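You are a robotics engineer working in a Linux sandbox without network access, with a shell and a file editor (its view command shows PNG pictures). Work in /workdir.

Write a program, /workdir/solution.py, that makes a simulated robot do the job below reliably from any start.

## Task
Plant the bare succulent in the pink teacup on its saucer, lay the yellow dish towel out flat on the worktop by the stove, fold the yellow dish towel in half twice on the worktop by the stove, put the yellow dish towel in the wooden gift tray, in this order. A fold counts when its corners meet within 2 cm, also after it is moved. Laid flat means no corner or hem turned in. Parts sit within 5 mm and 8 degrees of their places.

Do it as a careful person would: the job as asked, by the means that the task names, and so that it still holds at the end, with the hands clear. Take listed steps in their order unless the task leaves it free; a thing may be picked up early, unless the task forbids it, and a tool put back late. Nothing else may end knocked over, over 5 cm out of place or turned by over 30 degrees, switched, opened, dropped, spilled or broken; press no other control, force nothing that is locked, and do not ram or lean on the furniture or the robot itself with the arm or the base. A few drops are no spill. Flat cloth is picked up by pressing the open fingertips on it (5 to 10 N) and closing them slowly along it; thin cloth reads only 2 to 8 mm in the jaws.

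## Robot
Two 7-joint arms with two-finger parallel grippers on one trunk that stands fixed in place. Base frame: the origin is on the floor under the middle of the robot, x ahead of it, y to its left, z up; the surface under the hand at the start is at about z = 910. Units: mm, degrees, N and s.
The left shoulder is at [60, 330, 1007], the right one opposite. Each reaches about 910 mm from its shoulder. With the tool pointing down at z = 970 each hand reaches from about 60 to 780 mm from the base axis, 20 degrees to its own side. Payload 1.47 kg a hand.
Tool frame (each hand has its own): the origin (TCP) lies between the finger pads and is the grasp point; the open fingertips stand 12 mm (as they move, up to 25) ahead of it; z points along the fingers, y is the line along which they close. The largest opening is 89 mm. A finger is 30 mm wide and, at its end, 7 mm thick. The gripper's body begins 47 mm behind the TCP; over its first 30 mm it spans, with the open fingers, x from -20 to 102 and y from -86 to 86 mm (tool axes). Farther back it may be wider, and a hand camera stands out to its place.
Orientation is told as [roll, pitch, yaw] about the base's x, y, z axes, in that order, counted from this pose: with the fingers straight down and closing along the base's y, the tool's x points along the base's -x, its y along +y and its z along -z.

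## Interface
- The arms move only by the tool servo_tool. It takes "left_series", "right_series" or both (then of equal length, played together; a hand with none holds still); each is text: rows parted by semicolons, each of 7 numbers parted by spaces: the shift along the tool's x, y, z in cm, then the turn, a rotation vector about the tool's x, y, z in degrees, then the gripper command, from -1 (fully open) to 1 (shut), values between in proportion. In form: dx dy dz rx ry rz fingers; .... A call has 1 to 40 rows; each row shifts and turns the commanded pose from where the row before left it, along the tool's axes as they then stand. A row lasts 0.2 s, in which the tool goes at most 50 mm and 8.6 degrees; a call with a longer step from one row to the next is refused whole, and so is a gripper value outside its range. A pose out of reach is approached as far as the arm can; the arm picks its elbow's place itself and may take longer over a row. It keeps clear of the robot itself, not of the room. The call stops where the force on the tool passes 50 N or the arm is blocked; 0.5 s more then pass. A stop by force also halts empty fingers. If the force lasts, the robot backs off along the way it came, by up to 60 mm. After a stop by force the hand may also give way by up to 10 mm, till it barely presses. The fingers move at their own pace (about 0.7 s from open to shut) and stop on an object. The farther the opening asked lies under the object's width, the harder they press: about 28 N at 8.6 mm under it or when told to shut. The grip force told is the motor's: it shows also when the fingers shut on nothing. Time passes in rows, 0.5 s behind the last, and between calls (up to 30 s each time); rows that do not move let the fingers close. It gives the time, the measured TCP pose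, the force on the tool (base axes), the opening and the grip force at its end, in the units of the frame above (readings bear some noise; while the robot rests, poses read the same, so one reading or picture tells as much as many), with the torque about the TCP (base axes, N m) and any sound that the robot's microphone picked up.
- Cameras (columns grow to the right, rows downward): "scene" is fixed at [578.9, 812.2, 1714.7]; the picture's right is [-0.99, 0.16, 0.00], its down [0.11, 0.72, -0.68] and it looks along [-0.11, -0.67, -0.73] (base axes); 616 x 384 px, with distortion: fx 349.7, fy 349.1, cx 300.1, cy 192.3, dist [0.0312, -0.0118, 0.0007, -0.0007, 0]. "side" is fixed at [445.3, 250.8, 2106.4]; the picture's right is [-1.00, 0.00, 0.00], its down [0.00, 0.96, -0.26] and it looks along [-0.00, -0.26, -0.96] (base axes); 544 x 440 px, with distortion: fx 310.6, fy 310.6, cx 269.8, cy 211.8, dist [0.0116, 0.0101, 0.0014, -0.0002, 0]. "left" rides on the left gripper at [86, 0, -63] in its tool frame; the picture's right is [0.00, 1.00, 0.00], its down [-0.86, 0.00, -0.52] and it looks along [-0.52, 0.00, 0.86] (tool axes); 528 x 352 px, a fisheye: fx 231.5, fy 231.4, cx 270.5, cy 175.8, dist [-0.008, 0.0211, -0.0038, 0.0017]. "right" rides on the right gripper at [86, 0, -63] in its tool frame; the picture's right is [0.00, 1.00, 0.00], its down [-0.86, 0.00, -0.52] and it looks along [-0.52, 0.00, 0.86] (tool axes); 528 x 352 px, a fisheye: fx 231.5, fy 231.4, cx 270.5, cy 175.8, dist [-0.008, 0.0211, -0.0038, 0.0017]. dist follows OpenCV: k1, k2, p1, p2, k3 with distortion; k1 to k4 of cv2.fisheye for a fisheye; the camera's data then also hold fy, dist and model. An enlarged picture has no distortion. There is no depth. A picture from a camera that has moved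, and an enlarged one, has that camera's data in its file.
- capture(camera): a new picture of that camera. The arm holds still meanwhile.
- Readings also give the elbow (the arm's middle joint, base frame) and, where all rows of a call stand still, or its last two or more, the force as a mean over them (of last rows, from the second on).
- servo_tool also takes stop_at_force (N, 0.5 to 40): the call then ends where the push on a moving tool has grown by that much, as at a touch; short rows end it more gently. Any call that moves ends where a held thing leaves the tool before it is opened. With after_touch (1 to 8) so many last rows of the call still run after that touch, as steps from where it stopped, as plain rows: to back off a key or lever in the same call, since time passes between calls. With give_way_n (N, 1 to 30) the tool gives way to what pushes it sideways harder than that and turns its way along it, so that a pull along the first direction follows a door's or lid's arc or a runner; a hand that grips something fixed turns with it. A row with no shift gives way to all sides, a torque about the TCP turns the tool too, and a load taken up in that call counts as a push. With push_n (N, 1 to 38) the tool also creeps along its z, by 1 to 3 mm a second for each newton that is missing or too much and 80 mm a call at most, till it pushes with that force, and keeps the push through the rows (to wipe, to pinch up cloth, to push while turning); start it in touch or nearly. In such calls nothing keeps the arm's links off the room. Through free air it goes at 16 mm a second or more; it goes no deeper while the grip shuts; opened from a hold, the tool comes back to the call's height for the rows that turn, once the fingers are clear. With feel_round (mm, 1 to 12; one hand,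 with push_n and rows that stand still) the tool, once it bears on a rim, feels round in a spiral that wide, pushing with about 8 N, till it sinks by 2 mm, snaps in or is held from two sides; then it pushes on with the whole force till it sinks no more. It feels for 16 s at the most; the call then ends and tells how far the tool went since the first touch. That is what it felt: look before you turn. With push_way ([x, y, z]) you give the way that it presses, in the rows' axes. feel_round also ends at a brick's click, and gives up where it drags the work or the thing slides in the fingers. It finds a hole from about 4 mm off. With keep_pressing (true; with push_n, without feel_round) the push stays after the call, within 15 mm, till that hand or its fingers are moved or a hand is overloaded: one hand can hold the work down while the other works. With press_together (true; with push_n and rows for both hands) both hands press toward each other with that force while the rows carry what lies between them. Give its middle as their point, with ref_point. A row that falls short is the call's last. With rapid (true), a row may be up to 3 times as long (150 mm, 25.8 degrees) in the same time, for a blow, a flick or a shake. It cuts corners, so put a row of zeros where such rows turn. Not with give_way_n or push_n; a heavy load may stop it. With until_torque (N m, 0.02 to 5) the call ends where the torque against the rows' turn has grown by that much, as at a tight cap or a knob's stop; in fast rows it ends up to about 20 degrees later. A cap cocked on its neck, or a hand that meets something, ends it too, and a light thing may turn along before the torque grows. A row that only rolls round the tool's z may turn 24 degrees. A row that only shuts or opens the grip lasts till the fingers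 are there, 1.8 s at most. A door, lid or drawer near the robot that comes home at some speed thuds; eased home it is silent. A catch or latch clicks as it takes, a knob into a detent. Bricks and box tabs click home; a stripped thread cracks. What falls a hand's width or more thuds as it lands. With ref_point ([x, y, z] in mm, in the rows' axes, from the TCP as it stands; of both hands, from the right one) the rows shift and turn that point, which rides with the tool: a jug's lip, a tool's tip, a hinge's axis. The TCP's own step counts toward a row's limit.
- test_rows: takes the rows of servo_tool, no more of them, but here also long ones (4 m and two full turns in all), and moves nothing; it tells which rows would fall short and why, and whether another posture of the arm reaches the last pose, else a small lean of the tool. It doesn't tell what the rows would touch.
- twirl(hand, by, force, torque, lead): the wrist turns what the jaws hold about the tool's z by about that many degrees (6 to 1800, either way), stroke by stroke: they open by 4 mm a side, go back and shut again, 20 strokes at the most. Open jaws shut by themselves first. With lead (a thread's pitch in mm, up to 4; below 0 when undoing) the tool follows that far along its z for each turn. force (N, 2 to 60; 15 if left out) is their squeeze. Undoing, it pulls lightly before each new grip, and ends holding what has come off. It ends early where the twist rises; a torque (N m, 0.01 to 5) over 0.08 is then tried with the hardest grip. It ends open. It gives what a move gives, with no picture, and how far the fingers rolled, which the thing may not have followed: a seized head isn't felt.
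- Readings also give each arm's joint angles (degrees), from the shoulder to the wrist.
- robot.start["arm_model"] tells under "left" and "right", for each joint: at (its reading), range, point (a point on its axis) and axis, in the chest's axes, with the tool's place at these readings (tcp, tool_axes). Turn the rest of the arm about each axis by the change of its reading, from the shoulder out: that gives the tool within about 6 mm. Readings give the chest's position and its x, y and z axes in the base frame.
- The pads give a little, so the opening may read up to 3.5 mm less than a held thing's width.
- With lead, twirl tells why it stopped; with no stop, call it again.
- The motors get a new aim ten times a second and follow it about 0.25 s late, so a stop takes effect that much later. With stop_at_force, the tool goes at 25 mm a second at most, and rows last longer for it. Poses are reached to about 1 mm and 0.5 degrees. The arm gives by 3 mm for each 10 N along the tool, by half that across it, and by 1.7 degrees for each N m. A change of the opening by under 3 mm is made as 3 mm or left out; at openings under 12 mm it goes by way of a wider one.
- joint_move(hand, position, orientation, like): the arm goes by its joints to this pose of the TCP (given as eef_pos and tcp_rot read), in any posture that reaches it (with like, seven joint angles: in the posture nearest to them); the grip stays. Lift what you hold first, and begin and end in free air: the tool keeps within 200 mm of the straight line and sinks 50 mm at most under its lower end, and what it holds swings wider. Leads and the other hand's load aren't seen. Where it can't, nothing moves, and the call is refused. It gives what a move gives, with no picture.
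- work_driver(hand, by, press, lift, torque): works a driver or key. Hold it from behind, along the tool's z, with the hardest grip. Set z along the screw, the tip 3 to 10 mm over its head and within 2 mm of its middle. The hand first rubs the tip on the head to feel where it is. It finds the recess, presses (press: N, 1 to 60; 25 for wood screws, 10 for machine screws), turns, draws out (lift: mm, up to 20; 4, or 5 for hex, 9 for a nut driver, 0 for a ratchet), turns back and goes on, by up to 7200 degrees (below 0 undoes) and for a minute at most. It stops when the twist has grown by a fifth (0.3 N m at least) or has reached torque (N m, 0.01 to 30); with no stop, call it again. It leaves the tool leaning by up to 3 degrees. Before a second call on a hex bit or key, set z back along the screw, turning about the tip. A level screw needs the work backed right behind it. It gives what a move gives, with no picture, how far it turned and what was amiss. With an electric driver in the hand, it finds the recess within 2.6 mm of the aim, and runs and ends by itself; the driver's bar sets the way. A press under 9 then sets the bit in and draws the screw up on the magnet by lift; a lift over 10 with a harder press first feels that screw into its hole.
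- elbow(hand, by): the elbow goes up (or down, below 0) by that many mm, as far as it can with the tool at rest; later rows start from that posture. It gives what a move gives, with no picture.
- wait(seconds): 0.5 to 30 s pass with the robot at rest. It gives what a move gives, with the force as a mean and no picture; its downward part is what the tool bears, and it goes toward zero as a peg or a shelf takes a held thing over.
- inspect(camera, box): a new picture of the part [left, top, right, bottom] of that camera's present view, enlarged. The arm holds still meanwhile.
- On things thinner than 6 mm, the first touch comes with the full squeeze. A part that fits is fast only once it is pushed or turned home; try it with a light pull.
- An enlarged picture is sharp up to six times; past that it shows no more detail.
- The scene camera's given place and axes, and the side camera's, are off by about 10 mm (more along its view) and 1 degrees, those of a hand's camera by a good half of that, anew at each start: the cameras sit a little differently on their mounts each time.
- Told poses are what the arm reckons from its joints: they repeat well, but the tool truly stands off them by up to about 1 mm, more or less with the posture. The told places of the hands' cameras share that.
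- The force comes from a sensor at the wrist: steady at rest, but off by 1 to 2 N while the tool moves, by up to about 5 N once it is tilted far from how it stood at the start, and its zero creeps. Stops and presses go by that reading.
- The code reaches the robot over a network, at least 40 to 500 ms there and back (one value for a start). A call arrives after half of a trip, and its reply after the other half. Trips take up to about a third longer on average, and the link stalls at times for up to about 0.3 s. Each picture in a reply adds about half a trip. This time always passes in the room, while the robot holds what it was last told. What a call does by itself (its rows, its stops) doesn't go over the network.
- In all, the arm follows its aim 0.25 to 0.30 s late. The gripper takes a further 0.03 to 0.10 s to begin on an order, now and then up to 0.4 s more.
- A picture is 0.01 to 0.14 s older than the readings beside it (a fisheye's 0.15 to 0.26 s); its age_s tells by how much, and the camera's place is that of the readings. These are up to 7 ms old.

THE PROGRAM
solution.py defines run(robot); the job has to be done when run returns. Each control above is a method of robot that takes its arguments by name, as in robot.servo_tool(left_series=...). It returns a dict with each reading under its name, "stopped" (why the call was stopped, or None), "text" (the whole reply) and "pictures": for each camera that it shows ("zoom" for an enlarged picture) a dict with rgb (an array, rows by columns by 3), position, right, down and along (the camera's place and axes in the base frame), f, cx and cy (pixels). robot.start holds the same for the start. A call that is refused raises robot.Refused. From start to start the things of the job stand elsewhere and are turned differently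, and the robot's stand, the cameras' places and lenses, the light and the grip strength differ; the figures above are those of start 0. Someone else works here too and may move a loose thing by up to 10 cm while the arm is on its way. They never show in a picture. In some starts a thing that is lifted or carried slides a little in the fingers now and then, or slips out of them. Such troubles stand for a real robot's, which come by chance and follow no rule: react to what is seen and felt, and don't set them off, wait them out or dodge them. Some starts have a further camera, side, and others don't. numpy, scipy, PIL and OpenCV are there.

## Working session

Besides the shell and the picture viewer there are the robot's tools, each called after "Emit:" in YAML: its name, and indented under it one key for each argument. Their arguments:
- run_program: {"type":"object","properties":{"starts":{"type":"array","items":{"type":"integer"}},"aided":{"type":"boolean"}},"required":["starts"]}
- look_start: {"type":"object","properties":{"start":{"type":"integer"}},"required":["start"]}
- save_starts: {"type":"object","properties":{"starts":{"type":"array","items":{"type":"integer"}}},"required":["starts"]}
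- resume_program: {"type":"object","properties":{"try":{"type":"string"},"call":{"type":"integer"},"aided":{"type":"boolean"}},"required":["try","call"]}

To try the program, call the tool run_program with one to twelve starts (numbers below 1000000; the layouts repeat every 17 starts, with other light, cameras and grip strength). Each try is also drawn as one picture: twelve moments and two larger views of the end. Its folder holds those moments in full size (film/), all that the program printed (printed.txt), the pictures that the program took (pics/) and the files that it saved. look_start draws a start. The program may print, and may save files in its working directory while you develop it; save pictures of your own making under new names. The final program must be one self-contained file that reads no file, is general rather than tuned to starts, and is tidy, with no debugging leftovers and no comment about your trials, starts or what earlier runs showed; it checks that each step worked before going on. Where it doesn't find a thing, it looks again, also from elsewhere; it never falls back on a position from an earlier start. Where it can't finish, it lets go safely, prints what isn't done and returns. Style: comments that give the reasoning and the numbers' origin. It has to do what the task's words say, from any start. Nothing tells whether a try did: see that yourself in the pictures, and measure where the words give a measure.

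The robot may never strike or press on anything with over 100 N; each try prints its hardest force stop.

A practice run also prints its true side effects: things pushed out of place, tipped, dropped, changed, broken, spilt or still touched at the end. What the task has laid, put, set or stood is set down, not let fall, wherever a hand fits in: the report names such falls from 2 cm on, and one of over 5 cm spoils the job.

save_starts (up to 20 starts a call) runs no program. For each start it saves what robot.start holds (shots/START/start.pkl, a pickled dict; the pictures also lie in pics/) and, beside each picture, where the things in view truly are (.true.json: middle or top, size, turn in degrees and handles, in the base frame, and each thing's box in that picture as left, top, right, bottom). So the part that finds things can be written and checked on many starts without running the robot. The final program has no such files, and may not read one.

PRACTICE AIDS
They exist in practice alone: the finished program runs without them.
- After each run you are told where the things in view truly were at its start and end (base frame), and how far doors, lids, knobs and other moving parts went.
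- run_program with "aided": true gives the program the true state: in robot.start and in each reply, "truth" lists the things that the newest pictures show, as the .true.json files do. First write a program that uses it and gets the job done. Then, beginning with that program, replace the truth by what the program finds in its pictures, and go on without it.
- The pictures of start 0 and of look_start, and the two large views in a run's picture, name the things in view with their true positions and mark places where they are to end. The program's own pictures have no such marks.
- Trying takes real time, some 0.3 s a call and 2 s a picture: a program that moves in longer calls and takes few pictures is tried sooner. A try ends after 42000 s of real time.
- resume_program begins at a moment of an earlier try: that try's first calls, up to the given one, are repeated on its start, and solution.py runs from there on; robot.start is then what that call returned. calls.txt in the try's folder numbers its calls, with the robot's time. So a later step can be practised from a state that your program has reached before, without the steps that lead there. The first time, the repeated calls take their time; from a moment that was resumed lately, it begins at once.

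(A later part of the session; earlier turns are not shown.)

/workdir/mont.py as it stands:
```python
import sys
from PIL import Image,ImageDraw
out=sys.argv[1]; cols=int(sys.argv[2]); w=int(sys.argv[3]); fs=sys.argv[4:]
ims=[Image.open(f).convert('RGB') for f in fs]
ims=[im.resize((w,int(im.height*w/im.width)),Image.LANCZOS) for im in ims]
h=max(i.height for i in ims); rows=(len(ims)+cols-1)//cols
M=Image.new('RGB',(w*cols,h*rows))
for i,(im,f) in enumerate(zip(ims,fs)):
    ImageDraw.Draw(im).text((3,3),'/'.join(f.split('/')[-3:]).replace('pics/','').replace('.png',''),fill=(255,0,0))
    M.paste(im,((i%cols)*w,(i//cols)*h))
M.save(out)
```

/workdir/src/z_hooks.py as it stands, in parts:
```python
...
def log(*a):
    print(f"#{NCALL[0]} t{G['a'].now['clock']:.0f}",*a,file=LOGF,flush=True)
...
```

```bash
cd /workdir; d=runs/047_start6; python3 mont.py v/m.png 5 320 $d/c0101* $d/c0141* $d/c0161* $d/c0184* $d/c0194* $d/c0200* $d/c0229* $d/c0237* $d/c0247* $d/c0320* $d/c0325* $d/c0331* $d/c0359* ; ls $d/film | head -20; ls $d | grep -c jpg; ls $d/pics | wc -l
```

```text
00_0s.png
01_51s.png
02_108s.png
03_186s.png
04_304s.png
05_473s.png
06_662s.png
07_858s.png
08_1059s.png
09_1306s.png
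10_1611s.png
11_1890s.png
147
610
```

View /workdir/v/m.png

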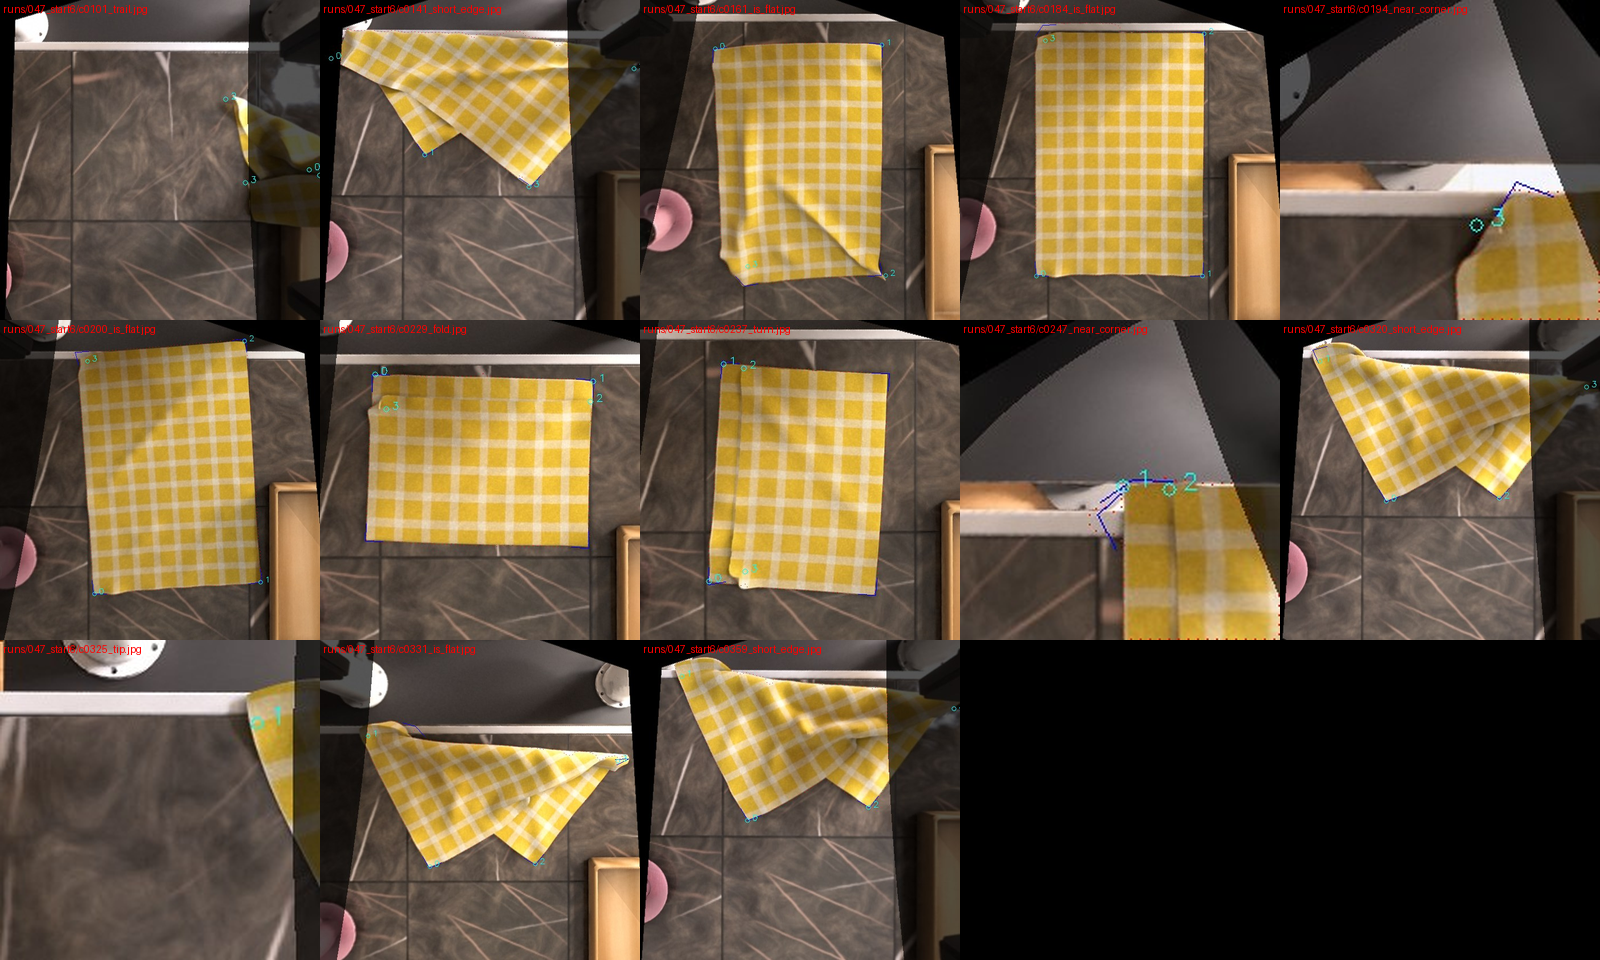

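```bash
cd /workdir; cat > t13.py <<'EOF'
from lib import *
import re
ims=[]
for s in (6,2,13,1):
    d=f'runs/047_start{s}'
    for l in open(d+'/log.txt'):
        m=re.match(r'#(\d+) t\d+ measure .* flaw ([\d.]+) area ([\d.]+) (T.*) open ([\d.]+)',l)
        if m and float(m[3])>0.66:
            f=glob.glob(f'{d}/c{int(m[1]):04d}_*.jpg')[0]
            im=np.array(Image.open(f))[20:580,110:490].copy()
            zs=[c.split(',')[2] for c in m[4].split()[1:]]
            cv2.putText(im,f's{s} #{m[1]} f{m[2]} o{m[5]}',(3,530),0,.75,(0,255,0),2); cv2.putText(im,' '.join(zs),(3,555),0,.75,(0,255,0),2)
            ims.append(cv2.resize(im,(190,280),interpolation=cv2.INTER_AREA))
print(len(ims)); ims+=[ims[0]*0]*(-len(ims)%10)
Image.fromarray(np.vstack([np.hstack(ims[i:i+10]) for i in range(0,len(ims),10)])).save('v/m.png')
EOF
python3 t13.py
```

```text
37
```

View /workdir/v/m.png

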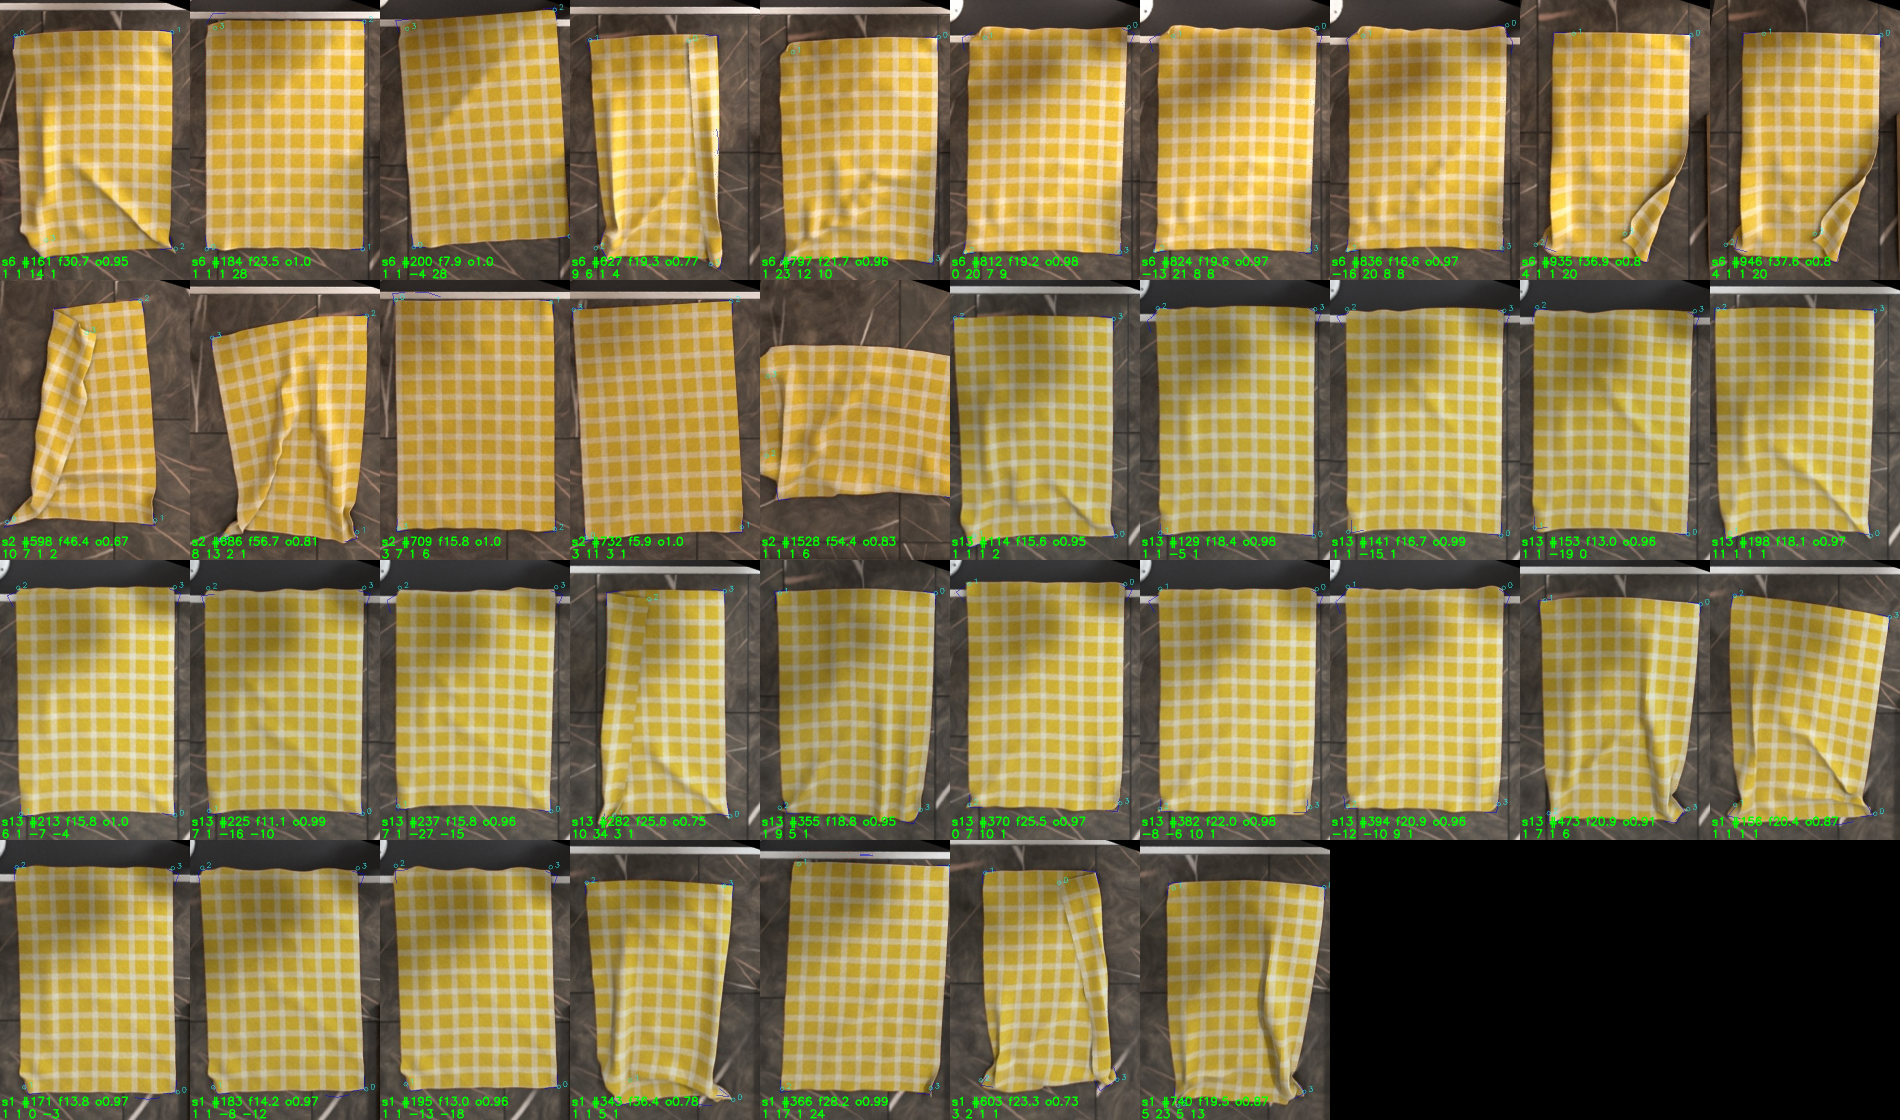

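```bash
cd /workdir; ls; wc -l src/*.py; cat mk.sh; nproc; free -g
```

```text
lay.py
lib.py
mc.py
mk.sh
mont.py
pics
room.py
runs
shots
show.sh
solution.py
src
start0
summ.py
t1.py
t10.py
t11.py
t12.py
t13.py
t2.py
t3.py
t4.py
t5.py
t6.py
t7.py
t8.py
t9.py
v
   235 src/a_motion.py
   125 src/b_view.py
    70 src/c_eyes.py
     8 src/cal3.py
   121 src/d_cloth.py
    23 src/e1.py
    34 src/e10.py
    15 src/e11.py
    78 src/e12.py
    22 src/e13.py
    11 src/e14.py
    15 src/e15.py
    15 src/e16.py
    42 src/e17.py
    19 src/e18.py
     2 src/e19.py
    14 src/e2.py
    17 src/e20.py
    14 src/e21.py
    21 src/e22.py
    18 src/e23.py
    53 src/e24.py
    29 src/e25.py
    13 src/e26.py
    22 src/e27.py
    22 src/e28.py
    10 src/e29.py
    15 src/e3.py
    16 src/e4.py
    19 src/e5.py
    15 src/e6.py
    43 src/e7.py
    17 src/e8.py
    15 src/e9.py
    96 src/e_things.py
   259 src/f_towel.py
   203 src/g_fold.py
   226 src/h_plant.py
    58 src/i_tray.py
    36 src/j_main.py
     4 src/p1.py
    45 src/x_debug.py
    19 src/x_exp.py
    50 src/xlib.py
    48 src/y_dev.py
   117 src/z_hooks.py
  2369 total
cat src/[a-j]_*.py src/z_hooks.py "$@" > solution.py && python3 -c "import ast;ast.parse(open('solution.py').read())"
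2
               total        used        free      shared  buff/cache   available
Mem:               3           0           3           0           0           3
Swap:              0           0           0
```

```bash
cd /workdir; cat src/a_motion.py src/b_view.py src/c_eyes.py
```

```text
import cv2
import numpy as np
from scipy import ndimage
from scipy.optimize import least_squares
from scipy.spatial.distance import cdist
from scipy.spatial.transform import Rotation
from scipy.stats import theilslopes

HANDS = ("left", "right")
OTHER = {"left": "right", "right": "left"}
SHOULDER = {"left": np.array([60.0, 330.0]), "right": np.array([60.0, -330.0])}
FINGERS_DOWN = np.diag([-1.0, 1.0, -1.0])  # the tool's axes at roll = pitch = yaw = 0
OPEN = 89.0                                # the largest opening, mm
UP = np.array([0.0, 0.0, 1.0])
SIDE = {"left": 1.0, "right": -1.0}        # the sign of y on each hand's own side
INWARD = {"left": 270.0, "right": 90.0}    # the yaw at which the cameras face each other
CRUISE = 1090.0                            # a TCP height that clears all but the far clutter


    """Things are not as a step needs them; the hands let go and the step begins anew."""


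class Failed(Exception):
    """A step that could not be done; the text says why."""


def persist(step, let_go, done=None, tries=6):
    """Does the step till it runs through or, if it has a test, till that passes."""
    trouble = "it did not come out right"
    for left in range(tries, -1, -1):
        try:
            if done and done():
                return
            if left:
                step()
                if not done:
                    return
        except Again as error:
            trouble = str(error)
            let_go()
    raise Failed(trouble)


def unit(v):
    v = np.asarray(v, float)
    return v / max(np.linalg.norm(v), 1e-9)


def heading(v):
    return float(np.degrees(np.arctan2(v[1], v[0])))


def way(degrees):
    return np.array([np.cos(np.radians(degrees)), np.sin(np.radians(degrees))])


def wrap(degrees):
    return (degrees + 180.0) % 360.0 - 180.0


def at(xy, z):
    return np.array([xy[0], xy[1], z], float)


def dist(a, b):
    return float(np.linalg.norm(np.asarray(a, float) - np.asarray(b, float)))


class Pose:
    """A tool pose with its opening.

    yaw is where the hand's camera faces with the fingers down (the jaws close across that
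    way), and is not wrapped, so that it also says which way round the wrist goes. lean is a
    level vector: the fingers swing out toward it by its length in degrees.
    """

    def __init__(self, p, yaw, lean=(0.0, 0.0), width=OPEN):
        self.p, self.yaw = np.array(p, float), float(yaw)
        self.lean, self.width = np.array(lean, float), float(width)

    def but(self, **changes):
        return Pose(**{**vars(self), **changes})

    def shifted(self, by):
        return self.but(p=self.p + by)

    def toward(self, other, share):
        return Pose(**{k: v + (getattr(other, k) - v) * share for k, v in vars(self).items()})

    @property
    def axes(self):
        swing = Rotation.from_rotvec([self.lean[1], -self.lean[0], 0.0], degrees=True)
        return (swing * Rotation.from_euler("z", self.yaw, degrees=True)).as_matrix() @ FINGERS_DOWN


def wrist_yaw(hand, xy, yaw):
    """The turn of this yaw that the wrist has: its stops lie where the camera faces away
    from the shoulder, so it covers the one full turn from that heading on."""
    out = heading(np.asarray(xy[:2]) - SHOULDER[hand])
    return out + (yaw - out) % 360.0


def wrist_room(hand, xy, yaw):
    """Degrees between this yaw and the wrist's stops."""
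    return abs(wrap(yaw - heading(np.asarray(xy[:2]) - SHOULDER[hand])))


def stretch(hand, pose):
    """How far the wrist's bend would lie from the shoulder. By the arm's model the bend is
    247 mm behind the TCP and 76 mm beside the tool's axis, and the straight arm spans 649 mm."""
    z = pose.axes[:, 2]
    back = pose.p - 247 * z - at(SHOULDER[hand], 1007)
    return float(np.hypot(back @ z, np.linalg.norm(np.cross(back, z)) - 76))


def in_reach(hand, pose, toward=None):
    """The pose with the least lean that brings it well within reach. The lean is along the
    tool's x unless a heading is given, so that both fingertips stay level."""
    for degrees in range(0, 81, 2):
        for side in (way(pose.yaw), -way(pose.yaw)) if toward is None else (way(toward),):
            leaned = pose.but(lean=pose.lean + degrees * side)
            if stretch(hand, leaned) < 628:
                return leaned
    return pose


def raised(hand, pose):
    """A high pose within reach: the fingers lean away from the shoulder as far as it takes."""
    return in_reach(hand, pose, heading(pose.p[:2] - SHOULDER[hand]))


def parked(hand):
    return Pose((270, SIDE[hand] * 400, 1200), INWARD[hand])


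class Arms:
    """Turns poses in the base frame into rows, and keeps the newest readings."""

    def __init__(self, robot):
        self.robot, self.now = robot, robot.start
        self.aim = {}
        for hand in HANDS:
            held = self.now[hand + "_grip_force"] > 5
            self.aim[hand] = self.measured(hand, 0.0 if held else self.opening(hand))

    def call(self, name, **arguments):
        reply = getattr(self.robot, name)(**arguments)
        if "left_eef_pos" in reply:
            self.now = reply
        return reply

    def axes(self, hand):
        turn = Rotation.from_euler("xyz", self.now[hand + "_tcp_rot"], degrees=True)
        return turn.as_matrix() @ FINGERS_DOWN

    def place(self, hand):
        return np.array(self.now[hand + "_eef_pos"], float)

    def opening(self, hand):
        return float(self.now[hand + "_gripper_width"])

    def force(self, hand):
        return np.array(self.now[hand + "_wrist_force"], float)

    def measured(self, hand, width):
        axes, p = self.axes(hand), self.place(hand)
        lean = unit(axes[:2, 2]) * np.degrees(np.arccos(np.clip(-axes[2, 2], -1, 1)))
        turn = Pose(p, 0, lean).axes.T @ axes
        yaw = -heading(turn[:2, 0])
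        # The last joint reads zero with the camera facing the shoulder; it settles the turn.
        last = self.now[hand + "_joint angles"][6] * (1 if hand == "left" else -1)
        rough = heading(p[:2] - SHOULDER[hand]) + 180 + last
        return Pose(p, rough + wrap(yaw - rough), lean, width)

    def plan(self, goals, speed, turn_rate, least_rows):
        """Poses row by row through the goals, the hands in step."""
        track = {hand: [self.aim[hand]] for hand in goals}
        for leg in zip(*goals.values()):
            rows = least_rows
            for hand, goal in zip(goals, leg):
                start = track[hand][-1]
                turn = abs(goal.yaw - start.yaw) + dist(goal.lean, start.lean)
                rows = max(rows, dist(goal.p, start.p) / (0.2 * speed), turn / (0.2 * turn_rate))
            rows = int(np.ceil(rows - 0.005))
            for hand, goal in zip(goals, leg):
                start = track[hand][-1]
                track[hand] += [start.toward(goal, (i + 1) / rows) for i in range(rows)]
        return track

    @staticmethod
    def series(poses):
        rows = []
        for a, b in zip(poses, poses[1:]):
            shift = a.axes.T @ (b.p - a.p) / 10
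            turn = Rotation.from_matrix(a.axes.T @ b.axes).as_rotvec(degrees=True)
            grip = np.clip(1 - 2 * b.width / OPEN, -1, 1)
            rows.append(" ".join(f"{v:.4f}" for v in (*shift, *turn, grip)))
        return "; ".join(rows)

    def move(self, goals, speed=230.0, turn_rate=42.0, least_rows=1, **options):
        """Moves the hands through their goals ({hand: pose or list of poses}); True if all
        arrived. The default paces are just under a row's limits of 50 mm and 8.6 degrees."""
        goals = {h: g if isinstance(g, list) else [g] for h, g in goals.items()}
        track = self.plan(goals, speed, turn_rate, least_rows)
        rows = len(next(iter(track.values()))) - 1
        for first in range(0, rows, 40):
            part = {hand: poses[first:first + 41] for hand, poses in track.items()}
            reply = self.call("servo_tool", **options,
                              **{h + "_series": self.series(p) for h, p in part.items()})
            arrived = not reply["stopped"]
            for hand, poses in part.items():
                real = self.measured(hand, poses[-1].width)
                arrived &= dist(real.p, poses[-1].p) < 8 or "push_n" in options
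                # Rows count from the commanded pose, from which a loaded arm stands off.
                loaded = np.linalg.norm(self.force(hand)) > 3 and not options
                self.aim[hand] = poses[-1] if arrived and loaded else real
            if not arrived:
                return False
        return True

    def travel(self, goals):
        """Goes to the goals ({hand: pose}) up, across and down, never low over the things."""
        legs = {}
        for hand, goal in goals.items():
            start = self.aim[hand]
            level = max(CRUISE, min(start.p[2], goal.p[2]))
            legs[hand] = [raised(hand, pose.but(p=at(pose.p, max(pose.p[2], level))))
                          for pose in (start, goal)] + [goal]
        return self.move(legs, least_rows=0)

    def touch(self, hand, depth, force=3.0, speed=25.0):
        """Lowers the hand till it meets something; False if nothing came within the depth."""
        self.move({hand: self.aim[hand].shifted(-depth * UP)}, speed, stop_at_force=force)
        return bool(self.now["stopped"])


TABLE = 910.0                  # the worktop's height, from the task's description
FRONT, WALL = 198.0, 822.0     # its front edge and the wall behind it, as x


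class Sheet:
    """A grid on which pictures are laid out: rows along x, columns along y, or along z if it
    stands upright."""

    def __init__(self, low, high, step, upright=False):
        self.low, self.step, self.upright = np.array(low, float), step, upright
        self.shape = tuple(np.round((np.array(high) - self.low) / step).astype(int) + 1)
        self.xy = self.point(np.moveaxis(np.indices(self.shape), 0, -1))

    @classmethod
    def around(cls, centre, half, step):
        return cls(np.asarray(centre[:2]) - half, np.asarray(centre[:2]) + half, step)

    def point(self, cell):
        return self.low + np.asarray(cell) * self.step

    def read(self, layer, xy):
        """The layer's values at these points; zero off the grid."""
        cells = np.moveaxis((np.asarray(xy) - self.low) / self.step, -1, 0)
        flat = ndimage.map_coordinates(layer.astype(np.float32), cells.reshape(2, -1), order=1)
        return flat.reshape(cells.shape[1:])


class View:
    """A hand camera's picture with its pose. mount holds the camera's shift (mm) and turn
    (degrees) on the hand, in its own axes, against the place that the robot tells. Only the
    part down to lowest (rad under the axis) is used: the fingertips begin at 0.15."""

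    def __init__(self, hand, picture, mount, lowest=0.13):
        self.hand, self.picture, self.rgb = hand, picture, np.asarray(picture["rgb"])
        self.lowest = lowest
        told = np.array([picture[k] for k in ("right", "down", "along")], float).T
        self.axes = told @ Rotation.from_rotvec(mount[3:], degrees=True).as_matrix()
        self.eye = np.array(picture["position"], float) + told @ mount[:3]
        self.focal = np.array([picture["f"], picture.get("fy", picture["f"])], float)
        self.middle = np.array([picture["cx"], picture["cy"]], float)

    def pixel(self, points):
        """Where the points lie in the picture, and whether they show there."""
        local = (np.asarray(points, float) - self.eye) @ self.axes
        across = np.maximum(np.linalg.norm(local[..., :2], axis=-1, keepdims=True), 1e-9)
        angle = np.arctan2(across, local[..., 2:])
        if self.picture.get("model") == "fisheye":
            radius = angle * np.polyval([*self.picture["dist"][::-1], 1.0], angle ** 2)
        else:
            radius = np.tan(np.minimum(angle, 1.5))
        side = local[..., :2] / across
        uv = self.middle + self.focal * radius * side
        inside = (uv >= 1).all(-1) & (uv <= np.array(self.rgb.shape[1::-1]) - 2).all(-1)
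        # The lens goes dark from 1.08 rad out.
        return uv, inside & (angle[..., 0] < 1.05) & ((angle * side)[..., 1] < self.lowest)

    def lay_out(self, sheet, level=TABLE):
        """The picture as seen square on to the sheet, true for what lies at that level."""
        points = np.dstack([sheet.xy, np.full(sheet.shape, level)])
        uv, seen = self.pixel(points[..., [0, 2, 1]] if sheet.upright else points)
        return cv2.remap(self.rgb, uv.astype(np.float32), None, cv2.INTER_LINEAR), seen


def grain_matches(views, sheet):
    """Pairs of places at which two views put the same patch of the worktop's grain."""
    half, search = 16, 11  # cells of 2 mm: 64 mm patches, and twice the mounts' stated error
    grains = []
    for view in views:
        rgb, seen = view.lay_out(sheet)
        grey = np.log(rgb.mean(2, dtype=np.float32) + 10)
        # Only the dark top itself lies at a known height: not its glare, nor what stands on it.
        level = cv2.GaussianBlur(grey, (0, 0), 3)
        seen &= (level < np.median(level[seen]) + 0.5) & (vividness(rgb) < 0.3)
        clear = ndimage.minimum_filter(seen, 2 * half + 5, mode="constant")
        grains.append((cv2.GaussianBlur(grey, (0, 0), 0.8) - level, clear))
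    found, edge = [], half + search
    for i, j in zip(*np.triu_indices(len(views), 1)):
        (one, clear), (two, clear_too) = grains[i], grains[j]
        spots = np.argwhere((clear & clear_too)[edge:-edge:half, edge:-edge:half]) * half + edge
        for r, c in spots:
            score = cv2.matchTemplate(two[r - edge:r + edge + 1, c - edge:c + edge + 1],
                                      one[r - half:r + half + 1, c - half:c + half + 1],
                                      cv2.TM_CCOEFF_NORMED)
            y, x = np.unravel_index(score.argmax(), score.shape)
            if score[y, x] > 0.55 and 0 < min(y, x) and max(y, x) < 2 * search:
                slope = np.array(np.gradient(score[y - 1:y + 2, x - 1:x + 2]))[:, 1, 1]
                bend = np.array([np.diff(score[y - 1:y + 2, x], 2), np.diff(score[y, x - 1:x + 2], 2)])
                shift = np.array([y, x]) - search - slope / np.minimum(bend[:, 0], -1e-6)
                found.append((i, j, *sheet.point((r, c)), *sheet.point(shift + (r, c))))
    return np.array(found).reshape(-1, 6)


def vividness(rgb):
    smooth = cv2.GaussianBlur(rgb.astype(np.float32), (0, 0), 1.5)
    return np.ptp(smooth, axis=2) / (smooth.max(2) + 40)


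def calibrate(views):
    """The cameras' mounts that make these views, taken with differently turned wrists, agree
    on the worktop's grain. The stated error of some 5 mm would miss the saucer's well."""
    sheet = Sheet((FRONT, -700), (WALL, 700), 2.0)
    mounts = np.zeros(12)

    def remounted(values):
        return [View(v.hand, v.picture, values.reshape(2, 6)[HANDS.index(v.hand)]) for v in views]

    for _ in range(2):
        current = remounted(mounts)
        matches = grain_matches(current, sheet)
        which = matches[:, :2].astype(int)
        points = np.dstack([matches[:, 2:].reshape(-1, 2, 2), np.full(which.shape, TABLE)])
        eyes, axes = np.array([v.eye for v in current]), np.array([v.axes for v in current])
        rays = np.einsum("nkij,nki->nkj", axes[which], points - eyes[which])

        def misses(values):
            trial = remounted(values)
            eye = np.array([v.eye for v in trial])[which]
            ray = np.einsum("nkij,nkj->nki", np.array([v.axes for v in trial])[which], rays)
            hit = eye + ray * (TABLE - eye[..., 2:]) / ray[..., 2:]
            return np.r_[(hit[:, 0, :2] - hit[:, 1, :2]).ravel(), values / np.tile([6, 6, 6, .6, .6, .6], 2)]

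        mounts = least_squares(misses, mounts, loss="cauchy", f_scale=1.0).x
    return dict(zip(HANDS, mounts.reshape(2, 6)))


CAMERA = np.array([86.0, 0.0, -63.0])    # a hand's camera in its tool frame
SIGHT = np.array([-0.26, 0.0, 0.966])    # the middle of its free view, clear of the fingertips


def vantage(hand, target, yaw, height):
    """A pose whose camera looks at the target from this far above it: straight down if the
    arm reaches, else from as little toward the shoulder as it takes."""
    for pull in range(0, 600, 10):
        eye = target + at(pull * unit(SHOULDER[hand] - target[:2]), height)
        pose = Pose(eye, yaw)
        for _ in range(8):
            pose.lean += np.degrees(unit(target - eye) - pose.axes @ SIGHT)[:2]
        pose.p = eye - pose.axes @ CAMERA
        if stretch(hand, pose) < 620:
            break
    return pose.but(yaw=wrist_yaw(hand, pose.p, yaw))


class Eyes:
    """The hands' cameras, with their mounts and colour casts as measured on the worktop."""

    def __init__(self, arms):
        self.arms = arms
        self.mount = {hand: np.zeros(6) for hand in HANDS}
        self.cast = {}

    def snap(self, hand, **options):
        picture = self.arms.call("capture", camera=hand)["pictures"][hand]
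        return View(hand, picture, self.mount[hand], **options)

    def close_up(self, hand, target, radius):
        """An enlarged picture of what lies within this radius of the target."""
        wide = self.snap(hand)
        uv, _ = wide.pixel(target)
        half = max(30, wide.focal[0] * np.arctan2(radius, dist(target, wide.eye)))
        size = np.array(wide.rgb.shape[1::-1])
        uv = np.clip(uv, 30, size - 30)
        box = np.r_[np.maximum(uv - half, 0), np.minimum(uv + half, size)]
        reply = self.arms.call("inspect", camera=hand, box=[int(v) for v in box])
        return View(hand, reply["pictures"]["zoom"], self.mount[hand])

    def survey(self):
        """Three views from each hand, a quarter turn apart, which settle the mounts and show
        the whole worktop."""
        views = []
        for x, y, z, turn, lean in ((400, 330, 1270, 0, (0, 0)), (500, 250, 1240, 90, (12, 0)),
                                    (420, 270, 1230, 180, (0, 0))):
            self.arms.move({hand: Pose((x, SIDE[hand] * y, z), INWARD[hand] - SIDE[hand] * turn, lean)
                            for hand in HANDS})
            self.arms.call("wait", seconds=0.5)
            views += [self.snap(hand) for hand in HANDS]
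        self.mount = calibrate(views)
        views = [View(view.hand, view.picture, self.mount[view.hand]) for view in views]
        sheet = Sheet((FRONT + 10, -500), (WALL - 10, 500), 4.0)
        for hand in HANDS:
            laid = [view.lay_out(sheet) for view in views if view.hand == hand]
            tone = np.log(np.vstack([rgb[seen] for rgb, seen in laid]) + 4.0)
            bare = tone[:, 1] < np.median(tone[:, 1])  # the darker half is worktop
            self.cast[hand] = np.median(tone[bare] - tone[bare, 1:2], axis=0)
        return views

    def tones(self, view, sheet, level=TABLE):
        """Layers of log brightness, red over green, and green over blue, with where they were
        seen. The colours count from the worktop's, which takes out light and camera."""
        rgb, seen = view.lay_out(sheet, level)
        tone = np.log(cv2.GaussianBlur(rgb.astype(np.float32), (0, 0), 0.8) + 4) - self.cast[view.hand]
        red, green, blue = np.moveaxis(tone.astype(np.float32), -1, 0)
        return green, red - green, green - blue, seen
```

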